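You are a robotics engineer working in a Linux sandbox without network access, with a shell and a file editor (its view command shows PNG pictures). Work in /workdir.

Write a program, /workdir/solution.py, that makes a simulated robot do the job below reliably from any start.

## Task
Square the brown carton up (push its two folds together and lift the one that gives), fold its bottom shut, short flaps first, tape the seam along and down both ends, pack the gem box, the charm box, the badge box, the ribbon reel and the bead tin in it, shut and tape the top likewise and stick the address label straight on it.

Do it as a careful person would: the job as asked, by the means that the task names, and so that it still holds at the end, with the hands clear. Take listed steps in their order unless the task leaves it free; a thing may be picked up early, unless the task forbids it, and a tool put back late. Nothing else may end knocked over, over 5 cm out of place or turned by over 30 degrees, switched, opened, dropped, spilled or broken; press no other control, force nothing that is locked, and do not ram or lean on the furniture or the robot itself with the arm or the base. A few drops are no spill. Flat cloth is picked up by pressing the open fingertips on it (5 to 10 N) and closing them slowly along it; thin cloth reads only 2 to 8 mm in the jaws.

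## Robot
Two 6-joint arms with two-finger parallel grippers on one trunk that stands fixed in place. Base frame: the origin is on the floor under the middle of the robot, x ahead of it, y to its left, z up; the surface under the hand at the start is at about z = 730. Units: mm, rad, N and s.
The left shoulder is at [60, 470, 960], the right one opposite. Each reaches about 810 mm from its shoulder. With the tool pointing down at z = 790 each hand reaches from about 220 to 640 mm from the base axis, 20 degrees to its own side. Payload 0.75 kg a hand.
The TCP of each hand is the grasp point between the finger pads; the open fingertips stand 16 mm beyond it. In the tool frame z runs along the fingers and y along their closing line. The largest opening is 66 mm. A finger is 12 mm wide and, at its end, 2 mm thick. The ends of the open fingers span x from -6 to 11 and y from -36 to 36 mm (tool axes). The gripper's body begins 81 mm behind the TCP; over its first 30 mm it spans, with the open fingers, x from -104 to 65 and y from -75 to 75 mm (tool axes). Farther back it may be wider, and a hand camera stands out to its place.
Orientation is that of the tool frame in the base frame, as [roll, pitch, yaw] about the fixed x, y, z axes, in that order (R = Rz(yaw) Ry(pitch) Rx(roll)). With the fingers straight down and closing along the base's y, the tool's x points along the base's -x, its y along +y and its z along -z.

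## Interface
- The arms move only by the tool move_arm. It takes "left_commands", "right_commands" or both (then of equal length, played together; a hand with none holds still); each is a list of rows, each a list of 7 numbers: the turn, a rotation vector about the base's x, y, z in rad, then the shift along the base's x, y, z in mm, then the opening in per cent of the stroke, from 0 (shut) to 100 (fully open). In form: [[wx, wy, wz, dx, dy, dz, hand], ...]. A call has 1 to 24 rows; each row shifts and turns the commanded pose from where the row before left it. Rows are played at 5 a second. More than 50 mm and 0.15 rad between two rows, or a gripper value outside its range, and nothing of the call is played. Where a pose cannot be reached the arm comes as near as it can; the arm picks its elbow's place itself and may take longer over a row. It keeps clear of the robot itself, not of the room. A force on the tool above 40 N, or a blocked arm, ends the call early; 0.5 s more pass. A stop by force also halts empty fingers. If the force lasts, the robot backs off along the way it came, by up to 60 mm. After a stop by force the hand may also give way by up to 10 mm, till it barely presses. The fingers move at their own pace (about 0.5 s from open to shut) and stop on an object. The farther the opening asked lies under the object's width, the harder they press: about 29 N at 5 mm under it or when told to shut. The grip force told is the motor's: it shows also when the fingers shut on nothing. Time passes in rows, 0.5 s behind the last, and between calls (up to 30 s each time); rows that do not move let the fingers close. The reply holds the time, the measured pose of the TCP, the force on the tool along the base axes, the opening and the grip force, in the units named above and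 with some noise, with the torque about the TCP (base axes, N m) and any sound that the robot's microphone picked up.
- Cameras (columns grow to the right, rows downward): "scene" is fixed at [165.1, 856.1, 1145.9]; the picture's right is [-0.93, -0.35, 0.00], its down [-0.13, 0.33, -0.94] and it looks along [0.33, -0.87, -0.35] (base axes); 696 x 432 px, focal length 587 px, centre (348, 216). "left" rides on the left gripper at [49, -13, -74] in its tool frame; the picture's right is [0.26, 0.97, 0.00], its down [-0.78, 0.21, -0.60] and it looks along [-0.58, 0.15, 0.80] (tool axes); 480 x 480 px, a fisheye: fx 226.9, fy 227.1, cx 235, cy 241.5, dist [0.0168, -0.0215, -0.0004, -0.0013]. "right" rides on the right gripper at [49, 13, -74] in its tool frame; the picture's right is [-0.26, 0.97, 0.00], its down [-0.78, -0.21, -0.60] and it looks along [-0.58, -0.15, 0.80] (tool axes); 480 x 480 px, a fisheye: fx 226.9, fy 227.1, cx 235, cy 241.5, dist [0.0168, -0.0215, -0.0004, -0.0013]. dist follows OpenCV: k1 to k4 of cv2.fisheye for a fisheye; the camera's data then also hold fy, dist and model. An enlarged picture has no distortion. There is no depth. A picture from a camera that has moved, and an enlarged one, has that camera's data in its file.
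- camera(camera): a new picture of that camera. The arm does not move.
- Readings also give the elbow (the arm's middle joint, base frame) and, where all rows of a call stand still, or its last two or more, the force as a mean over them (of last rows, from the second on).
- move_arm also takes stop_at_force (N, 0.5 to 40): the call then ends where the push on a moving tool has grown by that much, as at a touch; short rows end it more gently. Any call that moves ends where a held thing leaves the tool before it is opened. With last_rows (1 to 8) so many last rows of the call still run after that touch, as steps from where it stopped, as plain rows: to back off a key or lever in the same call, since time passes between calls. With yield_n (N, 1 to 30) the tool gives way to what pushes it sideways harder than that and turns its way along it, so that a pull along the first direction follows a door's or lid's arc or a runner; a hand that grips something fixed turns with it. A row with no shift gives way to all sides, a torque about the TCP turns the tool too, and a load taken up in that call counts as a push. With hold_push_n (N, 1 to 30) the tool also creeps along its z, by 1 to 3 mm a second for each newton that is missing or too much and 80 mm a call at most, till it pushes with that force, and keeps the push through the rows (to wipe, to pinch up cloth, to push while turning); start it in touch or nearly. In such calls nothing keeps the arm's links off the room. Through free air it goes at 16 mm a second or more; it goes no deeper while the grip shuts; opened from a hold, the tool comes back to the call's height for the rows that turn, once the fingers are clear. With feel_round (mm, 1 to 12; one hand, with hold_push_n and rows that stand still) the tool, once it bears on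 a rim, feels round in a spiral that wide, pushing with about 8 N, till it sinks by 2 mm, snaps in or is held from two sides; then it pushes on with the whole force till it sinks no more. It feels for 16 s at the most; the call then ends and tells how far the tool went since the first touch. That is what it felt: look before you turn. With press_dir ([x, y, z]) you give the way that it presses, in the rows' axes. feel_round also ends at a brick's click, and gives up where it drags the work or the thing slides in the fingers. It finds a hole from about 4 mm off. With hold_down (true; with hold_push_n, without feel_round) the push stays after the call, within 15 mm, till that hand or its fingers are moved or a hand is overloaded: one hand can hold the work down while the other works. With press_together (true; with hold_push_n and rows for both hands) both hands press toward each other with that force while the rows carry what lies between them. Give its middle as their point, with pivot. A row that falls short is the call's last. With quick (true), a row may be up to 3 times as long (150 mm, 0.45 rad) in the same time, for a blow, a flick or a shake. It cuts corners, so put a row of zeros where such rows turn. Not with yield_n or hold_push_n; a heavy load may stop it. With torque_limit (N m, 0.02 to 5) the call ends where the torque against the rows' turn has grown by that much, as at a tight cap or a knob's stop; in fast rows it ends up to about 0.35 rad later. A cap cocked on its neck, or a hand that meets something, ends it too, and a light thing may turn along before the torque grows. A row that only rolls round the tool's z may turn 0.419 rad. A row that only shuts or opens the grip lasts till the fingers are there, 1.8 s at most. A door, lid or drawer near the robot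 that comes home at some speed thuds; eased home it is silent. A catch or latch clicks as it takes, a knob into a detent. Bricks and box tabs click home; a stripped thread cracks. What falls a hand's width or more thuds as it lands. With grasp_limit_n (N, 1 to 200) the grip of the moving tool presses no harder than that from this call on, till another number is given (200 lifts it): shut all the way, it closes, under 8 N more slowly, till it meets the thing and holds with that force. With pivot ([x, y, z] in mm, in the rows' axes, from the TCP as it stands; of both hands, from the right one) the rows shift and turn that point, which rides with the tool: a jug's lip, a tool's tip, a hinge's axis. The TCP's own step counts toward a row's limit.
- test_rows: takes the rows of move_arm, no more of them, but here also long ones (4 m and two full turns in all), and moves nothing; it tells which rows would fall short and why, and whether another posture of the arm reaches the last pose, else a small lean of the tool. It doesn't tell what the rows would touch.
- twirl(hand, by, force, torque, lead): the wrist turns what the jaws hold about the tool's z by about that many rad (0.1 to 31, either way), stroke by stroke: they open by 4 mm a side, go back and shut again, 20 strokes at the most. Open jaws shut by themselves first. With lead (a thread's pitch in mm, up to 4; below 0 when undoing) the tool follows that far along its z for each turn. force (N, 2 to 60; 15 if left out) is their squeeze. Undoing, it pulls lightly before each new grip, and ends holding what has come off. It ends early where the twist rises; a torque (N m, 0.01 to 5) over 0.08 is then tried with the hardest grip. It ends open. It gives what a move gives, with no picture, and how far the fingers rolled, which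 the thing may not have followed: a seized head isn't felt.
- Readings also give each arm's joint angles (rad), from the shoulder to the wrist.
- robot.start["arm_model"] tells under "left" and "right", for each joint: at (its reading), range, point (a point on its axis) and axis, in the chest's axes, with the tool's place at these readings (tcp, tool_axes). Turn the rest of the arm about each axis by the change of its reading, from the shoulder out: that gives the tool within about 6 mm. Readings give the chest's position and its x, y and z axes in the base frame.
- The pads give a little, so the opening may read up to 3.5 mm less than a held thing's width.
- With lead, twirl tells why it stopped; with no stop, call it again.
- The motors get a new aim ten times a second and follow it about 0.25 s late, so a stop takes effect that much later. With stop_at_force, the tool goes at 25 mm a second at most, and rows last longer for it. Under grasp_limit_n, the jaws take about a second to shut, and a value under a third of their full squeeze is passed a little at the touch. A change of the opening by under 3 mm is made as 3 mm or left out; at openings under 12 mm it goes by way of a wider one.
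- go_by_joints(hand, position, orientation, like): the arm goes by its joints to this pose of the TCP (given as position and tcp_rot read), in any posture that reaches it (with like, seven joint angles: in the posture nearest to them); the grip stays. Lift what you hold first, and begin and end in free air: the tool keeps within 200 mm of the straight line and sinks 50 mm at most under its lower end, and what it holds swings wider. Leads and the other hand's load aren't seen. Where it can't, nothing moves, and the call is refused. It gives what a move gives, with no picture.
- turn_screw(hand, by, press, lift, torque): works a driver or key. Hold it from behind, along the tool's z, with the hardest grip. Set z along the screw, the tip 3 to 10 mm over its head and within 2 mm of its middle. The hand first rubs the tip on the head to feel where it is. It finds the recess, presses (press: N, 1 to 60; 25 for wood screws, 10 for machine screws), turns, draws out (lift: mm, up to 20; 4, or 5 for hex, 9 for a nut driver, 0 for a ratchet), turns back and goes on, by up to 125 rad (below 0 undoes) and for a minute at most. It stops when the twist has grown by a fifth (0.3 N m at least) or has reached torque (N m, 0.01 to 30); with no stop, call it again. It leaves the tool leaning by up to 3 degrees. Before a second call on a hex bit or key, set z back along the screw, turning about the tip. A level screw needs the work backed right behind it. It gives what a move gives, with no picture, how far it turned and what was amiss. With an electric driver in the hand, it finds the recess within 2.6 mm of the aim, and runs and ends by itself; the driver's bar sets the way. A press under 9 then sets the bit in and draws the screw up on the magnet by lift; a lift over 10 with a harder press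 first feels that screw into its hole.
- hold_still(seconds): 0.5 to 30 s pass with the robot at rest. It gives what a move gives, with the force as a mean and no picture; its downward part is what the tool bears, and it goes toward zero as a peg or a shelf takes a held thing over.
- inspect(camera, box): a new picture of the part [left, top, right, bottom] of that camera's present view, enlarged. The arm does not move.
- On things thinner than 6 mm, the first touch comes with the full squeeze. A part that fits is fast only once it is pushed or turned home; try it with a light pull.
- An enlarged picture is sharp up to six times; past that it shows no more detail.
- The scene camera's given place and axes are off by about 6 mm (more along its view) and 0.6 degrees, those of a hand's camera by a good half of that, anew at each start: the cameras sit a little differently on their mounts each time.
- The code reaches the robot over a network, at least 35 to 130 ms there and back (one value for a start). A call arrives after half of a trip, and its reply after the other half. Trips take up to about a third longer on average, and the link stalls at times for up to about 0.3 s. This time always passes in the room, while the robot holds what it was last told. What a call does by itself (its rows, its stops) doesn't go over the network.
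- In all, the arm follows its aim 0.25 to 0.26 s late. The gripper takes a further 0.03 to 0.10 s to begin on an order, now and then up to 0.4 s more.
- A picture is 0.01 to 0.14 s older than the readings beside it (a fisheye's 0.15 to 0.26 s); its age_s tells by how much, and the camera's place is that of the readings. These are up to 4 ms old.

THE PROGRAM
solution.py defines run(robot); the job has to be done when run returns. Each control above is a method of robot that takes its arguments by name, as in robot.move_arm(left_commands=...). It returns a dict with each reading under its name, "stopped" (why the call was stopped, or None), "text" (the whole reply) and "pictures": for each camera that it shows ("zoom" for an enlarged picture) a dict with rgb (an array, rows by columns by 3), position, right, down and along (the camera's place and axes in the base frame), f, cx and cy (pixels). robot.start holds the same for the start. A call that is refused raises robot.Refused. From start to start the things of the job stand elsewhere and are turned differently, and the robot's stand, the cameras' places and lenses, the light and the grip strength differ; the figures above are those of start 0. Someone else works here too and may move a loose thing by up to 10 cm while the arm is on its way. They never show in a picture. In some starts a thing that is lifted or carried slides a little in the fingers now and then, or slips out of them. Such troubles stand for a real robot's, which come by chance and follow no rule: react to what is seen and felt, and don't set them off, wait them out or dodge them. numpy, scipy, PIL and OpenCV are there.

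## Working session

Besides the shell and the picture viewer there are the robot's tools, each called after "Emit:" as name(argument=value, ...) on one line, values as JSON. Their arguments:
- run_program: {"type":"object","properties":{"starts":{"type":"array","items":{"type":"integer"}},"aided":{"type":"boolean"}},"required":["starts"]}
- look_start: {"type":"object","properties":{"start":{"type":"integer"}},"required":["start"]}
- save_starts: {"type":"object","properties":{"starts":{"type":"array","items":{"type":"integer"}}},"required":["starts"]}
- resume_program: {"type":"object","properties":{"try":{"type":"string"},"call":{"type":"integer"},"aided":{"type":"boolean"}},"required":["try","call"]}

Start 0 reads:
t: 0.0
left_position: [428.5, 283.9, 1030.5]
left_tcp_rot: [3.133, -0.019, 3.14]
left_force: [0.6, 0.5, -0.4]
left_torque: [-0.02, 0.0, -0.04]
left_width: 65.9
left_finger_force: 0.1
left_joint angles: [0.468, 0.199, 0.0, 1.414, 0.0, 1.552, 0.466]
left_elbow: [165.0, 417.1, 1242.1]
right_position: [341.9, -85.3, 1005.6]
right_tcp_rot: [-3.124, -0.014, -3.135]
right_force: [-0.1, -0.5, -1.3]
right_torque: [0.02, -0.02, 0.04]
right_width: 65.9
right_finger_force: 0.0
right_joint angles: [0.937, 0.438, 0.0, 1.136, 0.0, 1.59, 0.932]
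right_elbow: [167.1, -323.9, 1206.1]
chest position: [0.1, -0.0, 960.1]
chest axes: [[1.0, 0.0004, 0.0], [-0.0004, 1.0, 0.0], [0.0, 0.0, 1.0]]
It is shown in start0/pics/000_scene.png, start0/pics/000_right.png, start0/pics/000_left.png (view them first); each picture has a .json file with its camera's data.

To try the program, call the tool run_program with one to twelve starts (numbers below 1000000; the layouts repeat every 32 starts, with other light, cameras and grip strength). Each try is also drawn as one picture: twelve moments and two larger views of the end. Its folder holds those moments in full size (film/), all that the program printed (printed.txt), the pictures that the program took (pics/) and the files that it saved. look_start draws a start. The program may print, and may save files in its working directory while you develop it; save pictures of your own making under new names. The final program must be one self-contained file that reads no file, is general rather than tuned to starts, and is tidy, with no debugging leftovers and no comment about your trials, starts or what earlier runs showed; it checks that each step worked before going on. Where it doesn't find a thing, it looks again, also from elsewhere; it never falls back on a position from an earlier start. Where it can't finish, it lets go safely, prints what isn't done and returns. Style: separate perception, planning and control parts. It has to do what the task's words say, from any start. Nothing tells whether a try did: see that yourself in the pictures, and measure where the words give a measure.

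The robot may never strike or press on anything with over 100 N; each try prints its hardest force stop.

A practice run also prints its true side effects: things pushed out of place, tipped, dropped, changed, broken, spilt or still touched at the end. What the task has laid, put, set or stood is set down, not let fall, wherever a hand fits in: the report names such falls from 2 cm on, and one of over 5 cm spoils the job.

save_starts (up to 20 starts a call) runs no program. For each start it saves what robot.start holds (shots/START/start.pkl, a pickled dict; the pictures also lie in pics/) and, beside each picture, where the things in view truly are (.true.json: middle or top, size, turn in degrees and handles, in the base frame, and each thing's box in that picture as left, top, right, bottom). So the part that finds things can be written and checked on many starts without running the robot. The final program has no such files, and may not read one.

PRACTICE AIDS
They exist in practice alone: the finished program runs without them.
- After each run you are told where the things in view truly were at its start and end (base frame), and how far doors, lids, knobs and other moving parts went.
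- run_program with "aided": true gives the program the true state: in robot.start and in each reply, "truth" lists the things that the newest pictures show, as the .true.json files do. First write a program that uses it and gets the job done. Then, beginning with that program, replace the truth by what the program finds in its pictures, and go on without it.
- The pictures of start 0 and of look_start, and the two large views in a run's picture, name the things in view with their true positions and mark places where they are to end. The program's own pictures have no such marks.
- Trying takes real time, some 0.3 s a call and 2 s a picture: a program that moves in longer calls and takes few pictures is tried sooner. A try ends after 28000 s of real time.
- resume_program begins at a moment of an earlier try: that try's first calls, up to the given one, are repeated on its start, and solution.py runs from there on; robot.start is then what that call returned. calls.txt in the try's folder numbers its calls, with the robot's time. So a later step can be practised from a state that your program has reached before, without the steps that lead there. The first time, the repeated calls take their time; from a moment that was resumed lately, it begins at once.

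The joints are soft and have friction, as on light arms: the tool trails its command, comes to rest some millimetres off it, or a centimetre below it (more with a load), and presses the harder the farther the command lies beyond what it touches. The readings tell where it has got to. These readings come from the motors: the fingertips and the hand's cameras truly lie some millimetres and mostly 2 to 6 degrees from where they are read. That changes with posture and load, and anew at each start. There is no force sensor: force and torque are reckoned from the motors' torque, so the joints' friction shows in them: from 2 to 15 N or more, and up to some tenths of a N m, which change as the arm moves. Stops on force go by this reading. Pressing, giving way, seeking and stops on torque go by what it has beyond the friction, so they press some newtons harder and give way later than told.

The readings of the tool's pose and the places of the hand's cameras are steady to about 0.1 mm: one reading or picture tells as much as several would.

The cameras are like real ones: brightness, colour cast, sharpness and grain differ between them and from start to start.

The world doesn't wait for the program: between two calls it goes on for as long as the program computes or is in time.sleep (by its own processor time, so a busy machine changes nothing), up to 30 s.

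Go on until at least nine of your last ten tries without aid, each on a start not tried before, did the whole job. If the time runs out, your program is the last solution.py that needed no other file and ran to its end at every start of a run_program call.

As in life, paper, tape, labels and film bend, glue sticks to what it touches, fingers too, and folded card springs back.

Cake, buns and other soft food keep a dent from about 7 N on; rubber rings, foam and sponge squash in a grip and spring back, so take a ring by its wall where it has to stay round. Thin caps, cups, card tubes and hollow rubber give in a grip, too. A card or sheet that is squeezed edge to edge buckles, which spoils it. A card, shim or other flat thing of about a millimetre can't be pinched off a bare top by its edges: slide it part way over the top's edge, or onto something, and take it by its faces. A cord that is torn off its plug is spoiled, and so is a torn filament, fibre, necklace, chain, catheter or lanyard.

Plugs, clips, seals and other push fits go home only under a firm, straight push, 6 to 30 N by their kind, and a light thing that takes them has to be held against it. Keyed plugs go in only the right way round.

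```bash
cd /workdir; ls -laR . | head -60; nproc; free -g; python3 -V; pip list 2>/dev/null | head -50
```

```text
.:
total 16
drwxr-xr-x  4 agent agent 4096 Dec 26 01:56 .
drwxr-xr-x 22 root  root  4096 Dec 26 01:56 ..
drwxr-xr-x  2 agent agent 4096 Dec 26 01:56 pics
drwxr-xr-x  3 agent agent 4096 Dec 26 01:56 start0

./pics:
total 8
drwxr-xr-x 2 agent agent 4096 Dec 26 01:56 .
drwxr-xr-x 4 agent agent 4096 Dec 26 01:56 ..

./start0:
total 12
drwxr-xr-x 3 agent agent 4096 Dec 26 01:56 .
drwxr-xr-x 4 agent agent 4096 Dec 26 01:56 ..
drwxr-xr-x 2 agent agent 4096 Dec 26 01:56 pics

./start0/pics:
total 1136
drwxr-xr-x 2 agent agent   4096 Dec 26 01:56 .
drwxr-xr-x 3 agent agent   4096 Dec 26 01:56 ..
-rw-r--r-- 1 agent agent    274 Jan  1  1970 000_left.json
-rw-r--r-- 1 agent agent 308248 Jan  1  1970 000_left.png
-rw-r--r-- 1 agent agent    276 Jan  1  1970 000_right.json
-rw-r--r-- 1 agent agent 341521 Jan  1  1970 000_right.png
-rw-r--r-- 1 agent agent    195 Jan  1  1970 000_scene.json
-rw-r--r-- 1 agent agent 484286 Jan  1  1970 000_scene.png
2
               total        used        free      shared  buff/cache   available
Mem:               3           0           3           0           0           3
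Swap:              0           0           0
Python 3.13.15
```

View /workdir/start0/pics/000_scene.png

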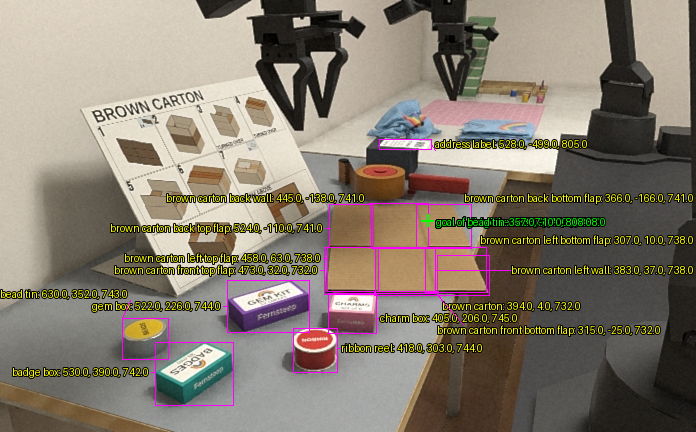

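View /workdir/start0/pics/000_right.png

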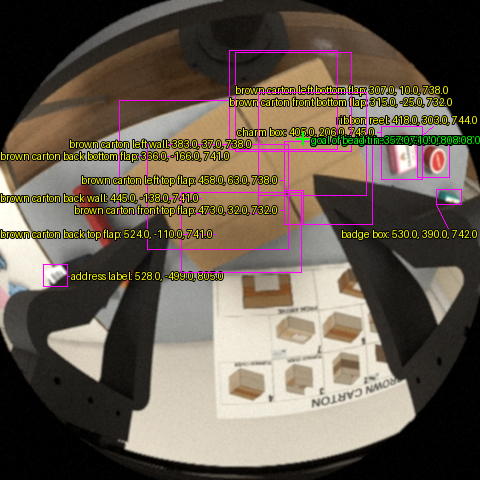

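View /workdir/start0/pics/000_left.png

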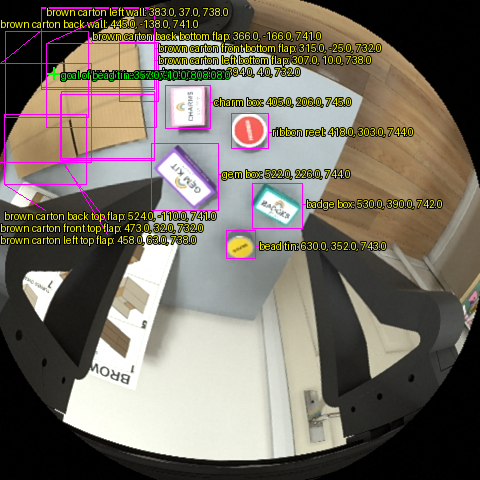

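Emit:
save_starts(starts=[0,1,2,3,4,5,6,7,8,9,10,11])

```text
shots/0: start.pkl, pics/000_scene.true.json, pics/000_right.true.json, pics/000_left.true.json
shots/1: start.pkl, pics/000_scene.true.json, pics/000_right.true.json, pics/000_left.true.json
shots/2: start.pkl, pics/000_scene.true.json, pics/000_right.true.json, pics/000_left.true.json
shots/3: start.pkl, pics/000_scene.true.json, pics/000_right.true.json, pics/000_left.true.json
shots/4: start.pkl, pics/000_scene.true.json, pics/000_right.true.json, pics/000_left.true.json
shots/5: start.pkl, pics/000_scene.true.json, pics/000_right.true.json, pics/000_left.true.json
shots/6: start.pkl, pics/000_scene.true.json, pics/000_right.true.json, pics/000_left.true.json
shots/7: start.pkl, pics/000_scene.true.json, pics/000_right.true.json, pics/000_left.true.json
shots/8: start.pkl, pics/000_scene.true.json, pics/000_right.true.json, pics/000_left.true.json
shots/9: start.pkl, pics/000_scene.true.json, pics/000_right.true.json, pics/000_left.true.json
shots/10: start.pkl, pics/000_scene.true.json, pics/000_right.true.json, pics/000_left.true.json
shots/11: start.pkl, pics/000_scene.true.json, pics/000_right.true.json, pics/000_left.true.json
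```

```bash
cd /workdir; cat start0/pics/*.json; ls shots shots/0 shots/0/pics; python3 -c "
import numpy, scipy, cv2, PIL; print(numpy.__version__, scipy.__version__, cv2.__version__, PIL.__version__)"; python3 -c "import matplotlib" ; python3 -c "import mujoco"; which gcc g++
```

```text
{"position": [380.6, 271.4, 1105.7], "right": [-0.2554, 0.9668, 0.0144], "down": [0.7867, 0.1991, 0.5843], "along": [0.5621, 0.1606, -0.8114], "f": 226.9, "cx": 235.0, "cy": 241.5, "fy": 227.1, "dist": [0.0168, -0.0215, -0.0004, -0.0013], "model": "fisheye", "age_s": 0.206}{"position": [294.1, -71.6, 1081.2], "right": [0.2488, 0.9684, -0.0199], "down": [0.7848, -0.1895, 0.5901], "along": [0.5676, -0.1625, -0.8071], "f": 226.9, "cx": 235.0, "cy": 241.5, "fy": 227.1, "dist": [0.0168, -0.0215, -0.0004, -0.0013], "model": "fisheye", "age_s": 0.225}{"position": [165.1, 856.1, 1145.9], "right": [-0.9349, -0.3549, 0.0], "down": [-0.1254, 0.3302, -0.9355], "along": [0.332, -0.8746, -0.3532], "f": 587.0, "cx": 348.0, "cy": 216.0, "age_s": 0.06}shots:
0
1
10
11
2
3
4
5
6
7
8
9

shots/0:
pics
start.pkl

shots/0/pics:
000_left.json
000_left.png
000_left.true.json
000_right.json
000_right.png
000_right.true.json
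000_scene.json
000_scene.png
000_scene.true.json
2.3.5 1.16.1 4.12.0 12.3.0Traceback (most recent call last):
  File "<string>", line 1, in <module>
    import matplotlib
ModuleNotFoundError: No module named 'matplotlib'
which: no gcc in (/usr/local/sbin:/usr/local/bin:/usr/sbin:/usr/bin:/sbin:/bin)
which: no g++ in (/usr/local/sbin:/usr/local/bin:/usr/sbin:/usr/bin:/sbin:/bin)
```

```bash
cd /workdir; cat shots/0/pics/000_scene.true.json; echo; python3 -c "
import pickle
d=pickle.load(open('shots/0/start.pkl','rb'))
for k,v in d.items():
    if k=='pictures':
        for c,p in v.items(): print(c,{a:(b.shape if a=='rgb' else b) for a,b in p.items()})
    else: print(k,':',v)
"
```

```text
{"time_s": 0.0, "things": [{"name": "brown carton", "centre": [394.0, 4.0, 732.0], "size": [220.0, 91.0, 4.0], "yaw": -70.0, "tilt": 0, "foot_top_z": [730.0, 733.0], "box": [374, 291, 438, 295]}, {"name": "gem box", "centre": [522.0, 226.0, 744.0], "size": [100.0, 50.0, 28.0], "yaw": -125.0, "tilt": 0, "foot_top_z": [730.0, 758.0], "box": [227, 280, 309, 332]}, {"name": "brown carton inside", "top": [357.0, -10.0, 808.0], "size": [208.0, 138.0], "yaw": -70.0}, {"name": "charm box", "centre": [405.0, 206.0, 745.0], "size": [60.0, 50.0, 30.0], "yaw": -165.0, "tilt": 0, "foot_top_z": [730.0, 760.0], "box": [328, 293, 376, 333]}, {"name": "badge box", "centre": [530.0, 390.0, 742.0], "size": [75.0, 45.0, 25.0], "yaw": 77.0, "tilt": 0, "foot_top_z": [730.0, 755.0], "box": [155, 342, 233, 405]}, {"name": "ribbon reel", "centre": [418.0, 303.0, 744.0], "size": [52.0, 52.0, 28.0], "yaw": 28.0, "tilt": 0, "foot_top_z": [730.0, 758.0], "box": [293, 328, 337, 372]}, {"name": "bead tin", "centre": [630.0, 352.0, 743.0], "size": [54.0, 54.0, 26.0], "yaw": -41.0, "tilt": 0, "foot_top_z": [730.0, 756.0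], "box": [122, 318, 168, 359]}, {"name": "address label", "centre": [528.0, -499.0, 805.0], "size": [76.0, 114.0, 0.0], "yaw": -85.0, "tilt": 0, "foot_top_z": [804.0, 806.0], "box": [379, 139, 431, 149]}, {"name": "brown carton back bottom flap", "centre": [366.0, -166.0, 741.0], "handles": [[349.0, -209.0, 741.0]], "moves": "turns", "axis": [0.33, -0.94, 0.0], "pivot": [402.0, -153.0, 741.0], "now": 0.0, "shut_open": [90.0, 0.0], "box": [416, 204, 471, 248]}, {"name": "brown carton front bottom flap", "centre": [315.0, -25.0, 732.0], "handles": [[275.0, -1.0, 732.0]], "moves": "turns", "axis": [-0.33, 0.94, 0.0], "pivot": [351.0, -12.0, 732.0], "now": 0.0, "shut_open": [90.0, 0.0], "box": [437, 255, 489, 295]}, {"name": "brown carton left bottom flap", "centre": [307.0, 10.0, 738.0], "handles": [[287.0, -23.0, 739.0]], "moves": "turns", "axis": [0.33, -0.94, 0.03], "pivot": [343.0, 23.0, 738.0], "now": 0.0, "shut_open": [90.0, 0.0], "box": [425, 247, 486, 292]}, {"name": "brown carton back wall", "centre": [445.0, -138.0, 741.0], "moves": "turns", "axis": [-0.94, -0.33, 0.0], "pivot": [481.0, -241.0, 739.0], "now": 178.0, "shut_open": [90.0, 0.0], "box": [371, 203, 428, 248]}, {"name": "brown carton left wall", "centre": [383.0, 37.0, 738.0], "moves": "turns", "axis": [-0.94, -0.33, 0.0], "pivot": [408.0, -34.0, 739.0], "now": 2.0, "shut_open": [90.0, 0.0], "box": [375, 247, 435, 293]}, {"name": "brown carton back top flap", "centre": [524.0, -110.0, 741.0], "handles": [[552.0, -100.0, 741.0]], "moves": "turns", "axis": [-0.33, 0.94, 0.0], "pivot": [488.0, -122.0, 741.0], "now": 0.0, "shut_open": [90.0, 0.0], "box": [329, 204, 373, 247]}, {"name": "brown carton front top flap", "centre": [473.0, 32.0, 732.0], "handles": [[501.0, 42.0, 732.0]], "moves": "turns", "axis":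 [0.33, -0.94, 0.0], "pivot": [437.0, 19.0, 732.0], "now": 0.0, "shut_open": [90.0, 0.0], "box": [324, 247, 375, 294]}, {"name": "brown carton left top flap", "centre": [458.0, 63.0, 738.0], "handles": [[486.0, 73.0, 738.0]], "moves": "turns", "axis": [-0.33, 0.94, -0.03], "pivot": [422.0, 51.0, 738.0], "now": 0.0, "shut_open": [90.0, 0.0], "box": [327, 247, 378, 291]}]}
stopped : None
text : t: 0.0
left_position: [428.5, 283.9, 1030.5]
left_tcp_rot: [3.133, -0.019, 3.14]
left_force: [0.6, 0.5, -0.4]
left_torque: [-0.02, 0.0, -0.04]
left_width: 65.9
left_finger_force: 0.1
left_joint angles: [0.468, 0.199, 0.0, 1.414, 0.0, 1.552, 0.466]
left_elbow: [165.0, 417.1, 1242.1]
right_position: [341.9, -85.3, 1005.6]
right_tcp_rot: [-3.124, -0.014, -3.135]
right_force: [-0.1, -0.5, -1.3]
right_torque: [0.02, -0.02, 0.04]
right_width: 65.9
right_finger_force: 0.0
right_joint angles: [0.937, 0.438, 0.0, 1.136, 0.0, 1.59, 0.932]
right_elbow: [167.1, -323.9, 1206.1]
chest position: [0.1, -0.0, 960.1]
chest axes: [[1.0, 0.0004, 0.0], [-0.0004, 1.0, 0.0], [0.0, 0.0, 1.0]]
t : 0.0
left_position : [428.5, 283.9, 1030.5]
left_tcp_rot : [3.133, -0.019, 3.14]
left_force : [0.6, 0.5, -0.4]
left_torque : [-0.02, 0.0, -0.04]
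left_width : 65.9
left_finger_force : 0.1
left_joint angles : [0.468, 0.199, 0.0, 1.414, 0.0, 1.552, 0.466]
left_elbow : [165.0, 417.1, 1242.1]
right_position : [341.9, -85.3, 1005.6]
right_tcp_rot : [-3.124, -0.014, -3.135]
right_force : [-0.1, -0.5, -1.3]
right_torque : [0.02, -0.02, 0.04]
right_width : 65.9
right_finger_force : 0.0
right_joint angles : [0.937, 0.438, 0.0, 1.136, 0.0, 1.59, 0.932]
right_elbow : [167.1, -323.9, 1206.1]
chest position : [0.1, -0.0, 960.1]
chest axes : [[1.0, 0.0004, 0.0], [-0.0004, 1.0, 0.0], [0.0, 0.0, 1.0]]
scene {'position': array([ 165.1,  856.1, 1145.9]), 'right': array([-0.9349, -0.3549,  0.    ]), 'down': array([-0.1254,  0.3302, -0.9355]), 'along': array([ 0.332 , -0.8746, -0.3532]), 'f': 587.0, 'cx': 348.0, 'cy': 216.0, 'age_s': 0.06, 'rgb': (432, 696, 3)}
right {'position': array([ 294.1,  -71.6, 1081.2]), 'right': array([ 0.2488,  0.9684, -0.0199]), 'down': array([ 0.7848, -0.1895,  0.5901]), 'along': array([ 0.5676, -0.1625, -0.8071]), 'f': 226.9, 'cx': 235.0, 'cy': 241.5, 'fy': 227.1, 'dist': array([ 0.0168, -0.0215, -0.0004, -0.0013]), 'model': 'fisheye', 'age_s': 0.225, 'rgb': (480, 480, 3)}
left {'position': array([ 380.6,  271.4, 1105.7]), 'right': array([-0.2554,  0.9668,  0.0144]), 'down': array([0.7867, 0.1991, 0.5843]), 'along': array([ 0.5621,  0.1606, -0.8114]), 'f': 226.9, 'cx': 235.0, 'cy': 241.5, 'fy': 227.1, 'dist': array([ 0.0168, -0.0215, -0.0004, -0.0013]), 'model': 'fisheye', 'age_s': 0.206, 'rgb': (480, 480, 3)}
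arm_model : {'left': {'at': [0.46775, 0.19809, 0.0, 1.41319, 0.00035, 1.55212, 0.46513], 'range': [[-3.05433, 3.05433], [-1.81514, 1.22173], [0.0, 0.0], [0.03491, 3.10669], [-3.05433, 3.05433], [-1.8326, 2.19911], [-3.05433, 3.05433]], 'point': [[60.0, 470.0, -48.0], [60.0, 470.0, 0.0], [60.0, 470.0, 0.0], [164.8, 417.0, 282.4], [343.2, 326.9, 274.3], [432.4, 281.9, 270.3], [430.3, 282.9, 165.5]], 'axis': [[0.0, 0.0, -1.0], [0.4509, 0.8926, 0.0], [0.0, 0.0, 0.0], [0.4509, 0.8926, 0.0], [-0.8918, 0.4506, 0.0405], [0.4509, 0.8926, -0.0003], [0.0196, -0.0095, 0.9998]], 'slides': [False, False, False, False, False, False, False], 'tcp': [428.5, 283.8, 70.6], 'tool_axes': [[-0.9998, 0.0017, 0.0188], [0.0019, 1.0, 0.0095], [-0.0188, 0.0095, -0.9998]]}, 'right': {'at': [0.93811, 0.43825, 0.0, 1.13638, 0.0007, 1.58947, 0.93131], 'range': [[-3.05433, 3.05433], [-1.81514, 1.22173], [0.0, 0.0], [0.03491, 3.10669], [-3.05433, 3.05433], [-1.8326, 2.19911], [-3.05433, 3.05433]], 'point': [[60.0, -470.0, -48.1], [60.0, -470.0, 0.0], [60.0, -470.0, 0.0], [167.2, -323.9, 246.4], [285.4, -162.6, 245.6], [344.6, -81.9, 245.2], [343.1, -83.8, 140.5]], 'axis': [[0.0, 0.0, 1.0], [-0.8064, 0.5914, 0.0], [0.0, 0.0, 0.0], [-0.8064, 0.5914, 0.0], [0.5914, 0.8064, -0.0038], [-0.8064, 0.5914, 0.0008], [-0.0139, -0.0177, -0.9997]], 'slides': [False, False, False, False, False, False, False], 'tcp': [341.9, -85.5, 45.5], 'tool_axes': [[-0.9999, -0.0058, 0.0133], [-0.0061, 0.9998, -0.0177], [-0.0131, -0.0177, -0.9998]]}}
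```

```bash
cd /workdir; python3 -c "
from PIL import Image
ims=[Image.open(f'shots/{i}/pics/000_scene.png') for i in range(6)]
W=Image.new('RGB',(696*2,432*3))
for i,m in enumerate(ims): W.paste(m,((i%2)*696,(i//2)*432))
W.save('/tmp/a.png')
"
```

```text
(no output)
```

View /tmp/a.png

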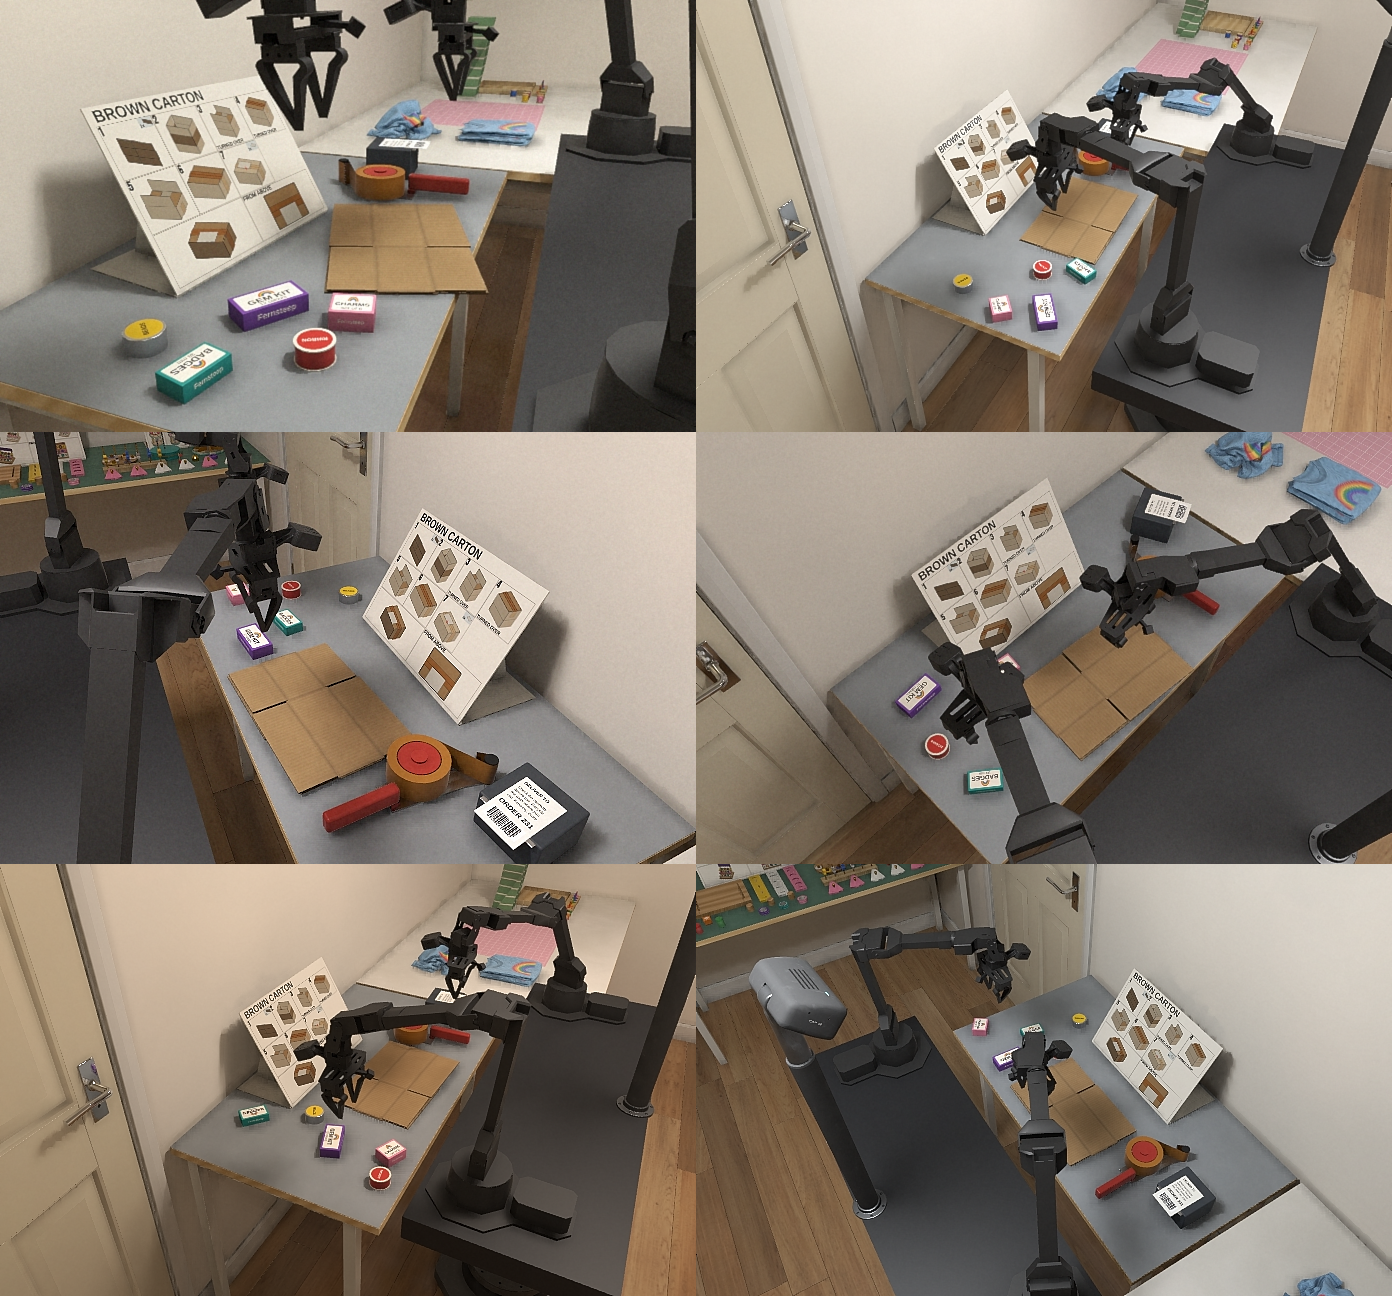

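Emit:
save_starts(starts=[12,13,14,15,16,17,18,19,20,21,22,23,24,25,26,27,28,29,30,31])

```text
shots/12: start.pkl, pics/000_scene.true.json, pics/000_right.true.json, pics/000_left.true.json
shots/13: start.pkl, pics/000_scene.true.json, pics/000_right.true.json, pics/000_left.true.json
shots/14: start.pkl, pics/000_scene.true.json, pics/000_right.true.json, pics/000_left.true.json
shots/15: start.pkl, pics/000_scene.true.json, pics/000_right.true.json, pics/000_left.true.json
shots/16: start.pkl, pics/000_scene.true.json, pics/000_right.true.json, pics/000_left.true.json
shots/17: start.pkl, pics/000_scene.true.json, pics/000_right.true.json, pics/000_left.true.json
shots/18: start.pkl, pics/000_scene.true.json, pics/000_right.true.json, pics/000_left.true.json
shots/19: start.pkl, pics/000_scene.true.json, pics/000_right.true.json, pics/000_left.true.json
shots/20: start.pkl, pics/000_scene.true.json, pics/000_right.true.json, pics/000_left.true.json
shots/21: start.pkl, pics/000_scene.true.json, pics/000_right.true.json, pics/000_left.true.json
shots/22: start.pkl, pics/000_scene.true.json, pics/000_right.true.json, pics/000_left.true.json
shots/23: start.pkl, pics/000_scene.true.json, pics/000_right.true.json, pics/000_left.true.json
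shots/24: start.pkl, pics/000_scene.true.json, pics/000_right.true.json, pics/000_left.true.json
shots/25: start.pkl, pics/000_scene.true.json, pics/000_right.true.json, pics/000_left.true.json
shots/26: start.pkl, pics/000_scene.true.json, pics/000_right.true.json, pics/000_left.true.json
shots/27: start.pkl, pics/000_scene.true.json, pics/000_right.true.json, pics/000_left.true.json
shots/28: start.pkl, pics/000_scene.true.json, pics/000_right.true.json, pics/000_left.true.json
shots/29: start.pkl, pics/000_scene.true.json, pics/000_right.true.json, pics/000_left.true.json
shots/30: start.pkl, pics/000_scene.true.json, pics/000_right.true.json, pics/000_left.true.json
shots/31: start.pkl, pics/000_scene.true.json, pics/000_right.true.json, pics/000_left.true.json
```

```bash
cd /workdir; cat > tab.py <<'E'
import json,glob,pickle
for i in range(32):
    T={}
    for c in ('scene','left','right'):
        for t in json.load(open(f'shots/{i}/pics/000_{c}.true.json'))['things']: T[t['name']]=t
    d=pickle.load(open(f'shots/{i}/start.pkl','rb'))
    def f(n):
        t=T.get(n)
        if not t: return '-'
        c=t.get('centre',t.get('top'))
        return '%d,%d,%d/%d'%(c[0],c[1],c[2],t.get('yaw',0))
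    print(i,f('brown carton'),T['brown carton']['size'] if 'brown carton' in T else '', '|',' '.join(f(n)[:] for n in('gem box','charm box','badge box','ribbon reel','bead tin')),'|',f('address label'), [n for n in T if 'carton' not in n and n not in('gem box','charm box','badge box','ribbon reel','bead tin','address label')])
E
python3 tab.py
```

```text
0 394,4,732/-70 [220.0, 91.0, 4.0] | 522,226,744/-125 405,206,745/-165 530,390,742/77 418,303,744/28 630,352,743/-41 | 528,-499,805/-85 []
1 460,80,732/-90 [220.0, 91.0, 4.0] | 380,421,744/-55 486,463,745/130 359,238,742/-20 455,284,744/162 622,427,743/68 | 515,-440,805/-90 []
2 437,45,732/-86 [220.0, 91.0, 4.0] | 398,228,744/-85 423,451,745/91 495,272,742/-82 557,412,744/-83 686,324,743/-31 | 604,-438,805/-82 []
3 384,59,732/-96 [220.0, 91.0, 4.0] | 659,331,744/94 564,140,745/-97 390,361,742/51 526,383,744/-166 419,257,743/-93 | 586,-508,805/-66 []
4 427,111,732/-94 [220.0, 91.0, 4.0] | 463,371,744/110 310,347,745/-115 704,374,742/48 297,439,744/98 558,297,743/119 | 407,-413,805/-87 ['red tape gun']
5 -  | 390,335,744/-2 377,521,745/-125 522,406,742/-9 552,277,744/14 694,366,743/143 | 515,-390,805/-90 ['red tape gun']
6 410,80,732/-90 [220.0, 91.0, 4.0] | 299,367,744/-98 442,356,745/-160 472,459,742/-96 456,235,744/127 530,365,743/-54 | 465,-440,805/-90 []
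7 415,16,732/-104 [220.0, 91.0, 4.0] | 396,229,744/-23 651,185,745/30 578,360,742/158 338,322,744/28 498,259,743/176 | 564,-560,805/-68 []
8 -  | 417,300,744/-100 321,249,745/93 635,272,742/77 516,250,744/134 650,412,743/116 | 438,-436,805/-117 ['red tape gun']
9 352,102,732/-85 [220.0, 91.0, 4.0] | 604,423,744/-27 321,440,745/-134 311,325,742/103 488,322,744/100 476,444,743/-26 | 414,-429,805/-99 []
10 441,167,732/-91 [220.0, 91.0, 4.0] | 373,451,744/99 493,550,745/-12 592,493,742/-174 337,330,744/-76 476,433,743/-14 | 505,-348,805/-72 []
11 495,28,732/-93 [220.0, 91.0, 4.0] | 385,216,744/175 494,231,745/77 403,356,742/177 588,197,744/-126 618,304,743/-9 | 571,-505,805/-79 ['red tape gun']
12 385,105,732/-90 [220.0, 91.0, 4.0] | 451,353,744/0 318,367,745/-172 319,457,742/173 573,270,744/-140 436,457,743/-86 | 563,-411,805/-61 []
13 446,95,732/-92 [220.0, 91.0, 4.0] | 553,309,744/-119 381,313,745/71 408,404,742/171 428,500,744/73 657,392,743/45 | 516,-407,805/-90 []
14 410,80,732/-90 [220.0, 91.0, 4.0] | 322,265,744/-103 431,222,745/1 518,441,742/-107 587,164,744/-3 635,334,743/-147 | 465,-440,805/-90 []
15 410,-20,732/-90 [220.0, 91.0, 4.0] | 331,149,744/173 296,335,745/89 385,370,742/-43 521,327,744/79 437,219,743/-29 | 465,-540,805/-90 []
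16 438,46,732/-83 [220.0, 91.0, 4.0] | 333,238,744/-107 577,395,745/-19 404,422,742/88 479,414,744/102 479,310,743/-2 | 484,-441,805/-78 []
17 459,4,732/-82 [220.0, 91.0, 4.0] | 506,368,744/-128 377,311,745/-159 649,259,742/90 470,170,744/-107 568,231,743/-24 | 417,-503,805/-86 []
18 421,69,732/-77 [220.0, 91.0, 4.0] | 365,424,744/169 556,332,745/84 474,367,742/111 699,321,744/105 456,263,743/158 | 509,-444,805/-82 []
19 410,130,732/-90 [220.0, 91.0, 4.0] | 363,338,744/-138 323,523,745/122 532,503,742/-162 432,445,744/43 580,166,743/-35 | 465,-390,805/-90 []
20 497,153,732/-90 [220.0, 91.0, 4.0] | 492,360,744/-69 395,320,745/142 442,476,742/62 616,470,744/37 610,353,743/-42 | 619,-338,805/-115 []
21 363,108,732/-56 [220.0, 91.0, 4.0] | 374,385,744/98 282,503,745/77 478,476,742/102 - 614,390,743/-147 | 393,-419,805/-85 ['red tape gun']
22 -  | 326,370,744/60 336,481,745/-43 578,489,742/143 434,458,744/-143 612,350,743/10 | 502,-389,805/-100 []
23 410,-8,732/-104 [220.0, 91.0, 4.0] | 379,187,744/27 323,292,745/110 432,325,742/57 575,300,744/42 538,213,743/84 | 395,-534,805/-87 []
24 380,114,732/-91 [220.0, 91.0, 4.0] | 428,314,744/135 441,425,745/28 549,430,742/-106 330,478,744/-72 677,406,743/133 | 569,-393,805/-100 []
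25 424,10,732/-85 [220.0, 91.0, 4.0] | 569,353,744/35 316,201,745/-57 390,303,742/-89 453,217,744/178 328,406,743/77 | 459,-507,805/-65 []
26 -  | 371,394,744/31 478,531,745/27 501,394,742/-144 292,517,744/-20 581,527,743/2 | 548,-354,805/-65 ['red tape gun']
27 399,41,732/-90 [220.0, 91.0, 4.0] | 393,254,744/60 499,218,745/-150 527,338,742/-1 592,258,744/-39 494,422,743/-53 | 536,-490,805/-107 []
28 347,50,732/-81 [220.0, 91.0, 4.0] | 384,289,744/117 286,401,745/0 546,426,742/150 395,440,744/81 533,136,743/61 | 488,-439,805/-89 []
29 464,43,732/-84 [220.0, 91.0, 4.0] | 414,327,744/179 351,424,745/-157 332,242,742/9 558,435,744/151 460,454,743/-151 | 398,-436,805/-88 []
30 404,58,732/-70 [220.0, 91.0, 4.0] | 375,344,744/82 391,237,745/78 487,395,742/-45 492,257,744/134 604,422,743/-43 | 406,-463,805/-89 []
31 411,148,732/-82 [220.0, 91.0, 4.0] | 482,330,744/-179 322,341,745/3 573,229,742/62 480,472,744/145 320,473,743/180 | 471,-403,805/-68 []
```

```bash
cd /workdir; cat > solution.py <<'E'
import numpy as np, os, sys, time
from scipy.spatial.transform import Rotation as Rot
def run(robot):
    print(os.getcwd(), sys.version)
    print([ (t['name'],t.get('centre'),t.get('size'),t.get('yaw'),t.get('handles')) for t in robot.start['truth'] if 'carton' not in t['name']] if 'truth' in robot.start else None)
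    print([t for t in robot.start['truth'] if 'gun' in t['name']])
    r=robot.inspect(camera='scene', box=[360,70,560,300]); print(r['text']); print(r.keys())
    r=robot.inspect(camera='scene', box=[310,270,610,432])
    r=robot.inspect(camera='scene', box=[210,190,420,370])
    r=robot.inspect(camera='right', box=[180,240,420,440]); print({k:v for k,v in r['pictures']['zoom'].items() if k!='rgb'}, r['pictures']['zoom']['rgb'].shape)
    r=robot.move_arm(right_commands=[[0,0,0,10,-25,0,100]]*10); print(r['text']); print(r['pictures'].keys())
    r=robot.camera(camera='right'); print(r['text'])
E
```

```text
(no output)
```

Emit:
run_program(starts=[2], aided=true)

```text
start 2: the program ran to its end; ended at 4 s after 6 calls; force stops 0; side effects: none; picture: runs/003_start2/film.png
truly, at the start (base frame, mm): brown carton middle [437.0, 45.0, 732.0], turned -86.0 degrees; gem box middle [398.0, 228.0, 744.0], turned -85.0 degrees; brown carton inside top [398.0, 42.0, 808.0], turned -86.0 degrees; charm box middle [423.0, 451.0, 745.0], turned 91.0 degrees; badge box middle [495.0, 272.0, 742.0], turned -82.0 degrees; ribbon reel middle [557.0, 412.0, 744.0], turned -83.0 degrees; bead tin middle [686.0, 324.0, 743.0], turned -31.0 degrees; address label middle [604.0, -438.0, 805.0], turned -82.0 degrees; brown carton back bottom flap middle [365.0, -111.0, 741.0], turned to 0.0 degrees (shut 90.0, open 0.0); brown carton front bottom flap middle [354.0, 39.0, 732.0], turned to 0.0 degrees (shut 90.0, open 0.0); brown carton back wall middle [448.0, -105.0, 741.0], turned to 178.0 degrees (shut 90.0, open 0.0); brown carton left bottom flap middle [355.0, 74.0, 738.0], turned to 0.0 degrees (shut 90.0, open 0.0); brown carton right bottom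 flap middle [371.0, -146.0, 734.0], turned to -0.0 degrees (shut 90.0, open 0.0); brown carton left wall middle [435.0, 80.0, 738.0], turned to 2.0 degrees (shut 90.0, open 0.0); brown carton right wall middle [451.0, -140.0, 734.0], turned to 2.0 degrees (shut 90.0, open 0.0); brown carton back top flap middle [532.0, -99.0, 741.0], turned to 0.0 degrees (shut 90.0, open 0.0)
truly, at the end (base frame, mm): brown carton middle [437.0, 45.0, 732.0], turned -86.0 degrees; gem box middle [398.0, 228.0, 744.0], turned -85.0 degrees; brown carton inside top [398.0, 42.0, 808.0], turned -86.0 degrees; charm box middle [423.0, 451.0, 745.0], turned 91.0 degrees; badge box middle [495.0, 272.0, 742.0], turned -82.0 degrees; ribbon reel middle [557.0, 412.0, 744.0], turned -83.0 degrees; bead tin middle [686.0, 324.0, 743.0], turned -31.0 degrees; address label middle [604.0, -438.0, 805.0], turned -82.0 degrees; red tape gun middle [499.0, -281.0, 759.0], turned 2.0 degrees; brown carton right wall middle [451.0, -140.0, 734.0], turned to 2.0 degrees (shut 90.0, open 0.0); brown carton right bottom flap middle [371.0, -146.0, 734.0], turned to -0.0 degrees (shut 90.0, open 0.0); brown carton back wall middle [448.0, -105.0, 741.0], turned to 178.0 degrees (shut 90.0, open 0.0); brown carton back bottom flap middle [365.0, -111.0, 741.0], turned to 0.0 degrees (shut 90.0, open 0.0); label feeder middle [629.0, -434.0, 767.0], turned -82.0 degrees; brown carton back top flap middle [532.0, -99.0, 741.0], turned to 0.0 degrees (shut 90.0, open 0.0); brown carton left wall middle [435.0, 80.0, 738.0], turned to 2.0 degrees (shut 90.0, open 0.0)
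truly, parts that move: brown carton back bottom flap turns from 90 (shut) to 0 (open) degrees: 0 at the start, 0 to 0 on the way, 0 at the end; brown carton front bottom flap turns from 90 (shut) to 0 (open) degrees: 0 at the start, 0 to 0 on the way, 0 at the end; brown carton back wall turns from 90 (shut) to 0 (open) degrees: 178 at the start, 178 to 178 on the way, 178 at the end; brown carton left bottom flap turns from 90 (shut) to 0 (open) degrees: 0 at the start, 0 to 0 on the way, 0 at the end; brown carton right bottom flap turns from 90 (shut) to 0 (open) degrees: -0 at the start, -0 to -0 on the way, -0 at the end; brown carton left wall turns from 90 (shut) to 0 (open) degrees: 2 at the start, 2 to 2 on the way, 2 at the end; brown carton right wall turns from 90 (shut) to 0 (open) degrees: 2 at the start, 2 to 2 on the way, 2 at the end; brown carton back top flap turns from 90 (shut) to 0 (open) degrees: 0 at the start, 0 to 0 on the way, 0 at the end
/workdir/runs/003_start2 3.13.15 (main, Aug  5 2026, 12:25:43) [GCC 15.3.0]
[('gem box', [398.0, 228.0, 744.0], [100.0, 50.0, 28.0], -85.0, None), ('charm box', [423.0, 451.0, 745.0], [60.0, 50.0, 30.0], 91.0, None), ('badge box', [495.0, 272.0, 742.0], [75.0, 45.0, 25.0], -82.0, None), ('ribbon reel', [557.0, 412.0, 744.0], [52.0, 52.0, 28.0], -83.0, None), ('bead tin', [686.0, 324.0, 743.0], [54.0, 54.0, 26.0], -31.0, None), ('address label', [604.0, -438.0, 805.0], [76.0, 114.0, 0.0], -82.0, None)]
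[]
1.88 times; it has an f, cx and cy of its own
dict_keys(['stopped', 'text', '1.88 times; it has an f, cx and cy of its own', 'truth', 'pictures'])
{'position': array([ 301.3,  -29.3, 1064.9]), 'right': array([ 0.2476,  0.9686, -0.0233]), 'down': array([ 0.7848, -0.1863,  0.5912]), 'along': array([ 0.5683, -0.1646, -0.8063]), 'f': 193.0, 'cx': 66.0, 'cy': 66.0, 'age_s': 0.207} (480, 480, 3)
t: 3.4
left_position: [419.7, 316.4, 975.6]
left_tcp_rot: [3.133, -0.019, 3.141]
left_force: [2.3, -0.4, 0.6]
left_torque: [0.05, 0.08, 0.0]
left_width: 66.0
left_finger_force: 0.1
left_joint angles: [0.405, 0.152, 0.0, 1.662, 0.0, 1.349, 0.403]
left_elbow: [155.9, 429.0, 1248.1]
right_position: [448.4, -291.7, 990.1]
right_tcp_rot: [-3.129, -0.025, -3.14]
right_force: [12.0, 4.9, 2.6]
right_torque: [-0.07, 0.15, -0.13]
right_width: 66.0
right_finger_force: 0.0
right_joint angles: [0.431, 0.265, 0.0, 1.452, 0.0, 1.452, 0.428]
right_elbow: [184.0, -412.9, 1234.1]
right joints allow a turn about the tool's z of: [2.618, -3.491]
chest position: [-0.1, 0.1, 960.1]
chest axes: [[1.0, 0.0, 0.0], [0.0, 1.0, 0.0], [0.0, 0.0, 1.0]]
dict_keys([])
taken
```

```bash
cd /workdir/runs/003_start2; ls . pics film; cat calls.txt; python3 -c "
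from PIL import Image
import glob
fs=sorted(glob.glob('pics/*.png'))
for f in fs: print(f, Image.open(f).size)
"
```

```text
.:
calls.txt
film
film.png
pics
printed.txt
solution.py

film:
00_0s.png
01_0s.png
02_0s.png
03_0s.png
04_0s.png
05_0s.png
06_4s.png
07_4s.png
08_4s.png
09_4s.png
10_4s.png
11_4s.png

pics:
000_left.json
000_left.png
000_right.json
000_right.png
000_scene.json
000_scene.png
001_zoom.json
001_zoom.png
002_zoom.json
002_zoom.png
003_zoom.json
003_zoom.png
004_zoom.json
004_zoom.png
006_right.json
006_right.png
1 0.1 s inspect
2 0.5 s inspect
3 0.6 s inspect
4 0.7 s inspect
5 3.4 s move_arm
6 3.5 s camera
pics/000_left.png (480, 480)
pics/000_right.png (480, 480)
pics/000_scene.png (696, 432)
pics/001_zoom.png (696, 432)
pics/002_zoom.png (696, 432)
pics/003_zoom.png (696, 432)
pics/004_zoom.png (480, 480)
pics/006_right.png (480, 480)
```

```bash
cd /workdir; cat > mont.py <<'E'
import sys
from PIL import Image, ImageDraw
def mont(files, out='/tmp/a.png', cols=2, scale=1.0):
    ims=[Image.open(f).convert('RGB') for f in files]
    ims=[m.resize((int(m.width*scale),int(m.height*scale)),Image.LANCZOS) for m in ims]
    w=max(m.width for m in ims); h=max(m.height for m in ims)
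    rows=(len(ims)+cols-1)//cols
    W=Image.new('RGB',(w*cols,h*rows))
    for i,m in enumerate(ims):
        ImageDraw.Draw(m).text((3,3),files[i].split('/')[-1],fill=(255,255,0))
        W.paste(m,((i%cols)*w,(i//cols)*h))
    W.save(out)
if __name__=='__main__':
    mont(sys.argv[3:],cols=int(sys.argv[1]),scale=float(sys.argv[2]))
E
python3 mont.py 2 1 runs/003_start2/pics/00[1-6]*.png
```

```text
(no output)
```

View /tmp/a.png

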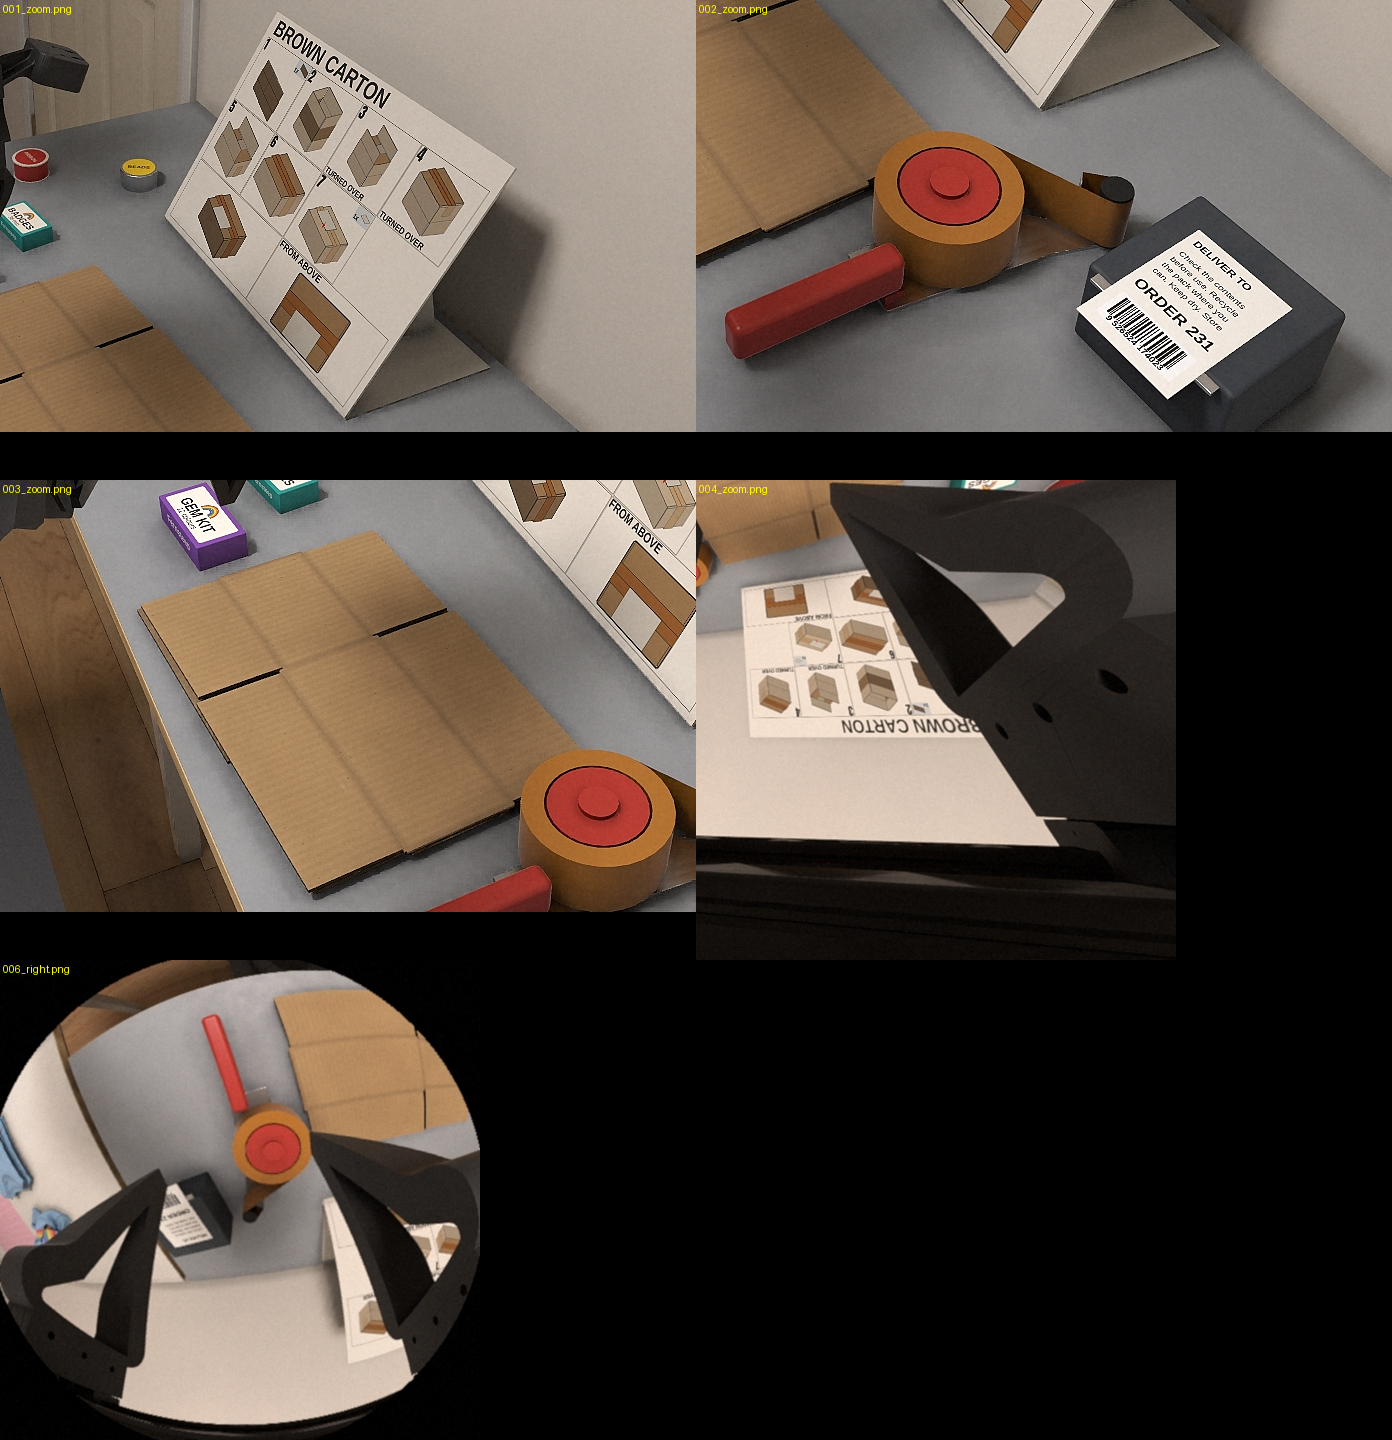

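```bash
cd /workdir; cat > solution.py <<'E'
import numpy as np, os, sys, time
def run(robot):
    r=robot.inspect(camera='scene', box=[85,85,215,165])
    r=robot.inspect(camera='scene', box=[180,85,310,165])
    r=robot.inspect(camera='scene', box=[110,150,250,237])
    r=robot.inspect(camera='scene', box=[170,160,330,265])
    r=robot.inspect(camera='scene', box=[325,125,475,218])
    r=robot.inspect(camera='scene', box=[320,230,500,320])
    print([t for t in r['truth'] if 'gun' in t['name'] or 'feed' in t['name']])
    r=robot.move_arm(right_commands=[[0,0,0,10,-25,0,100]]*10)
    r=robot.camera(camera='right')
    print([t for t in r['truth'] if 'gun' in t['name'] or 'feed' in t['name'] or 'label' in t['name']])
E
```

```text
(no output)
```

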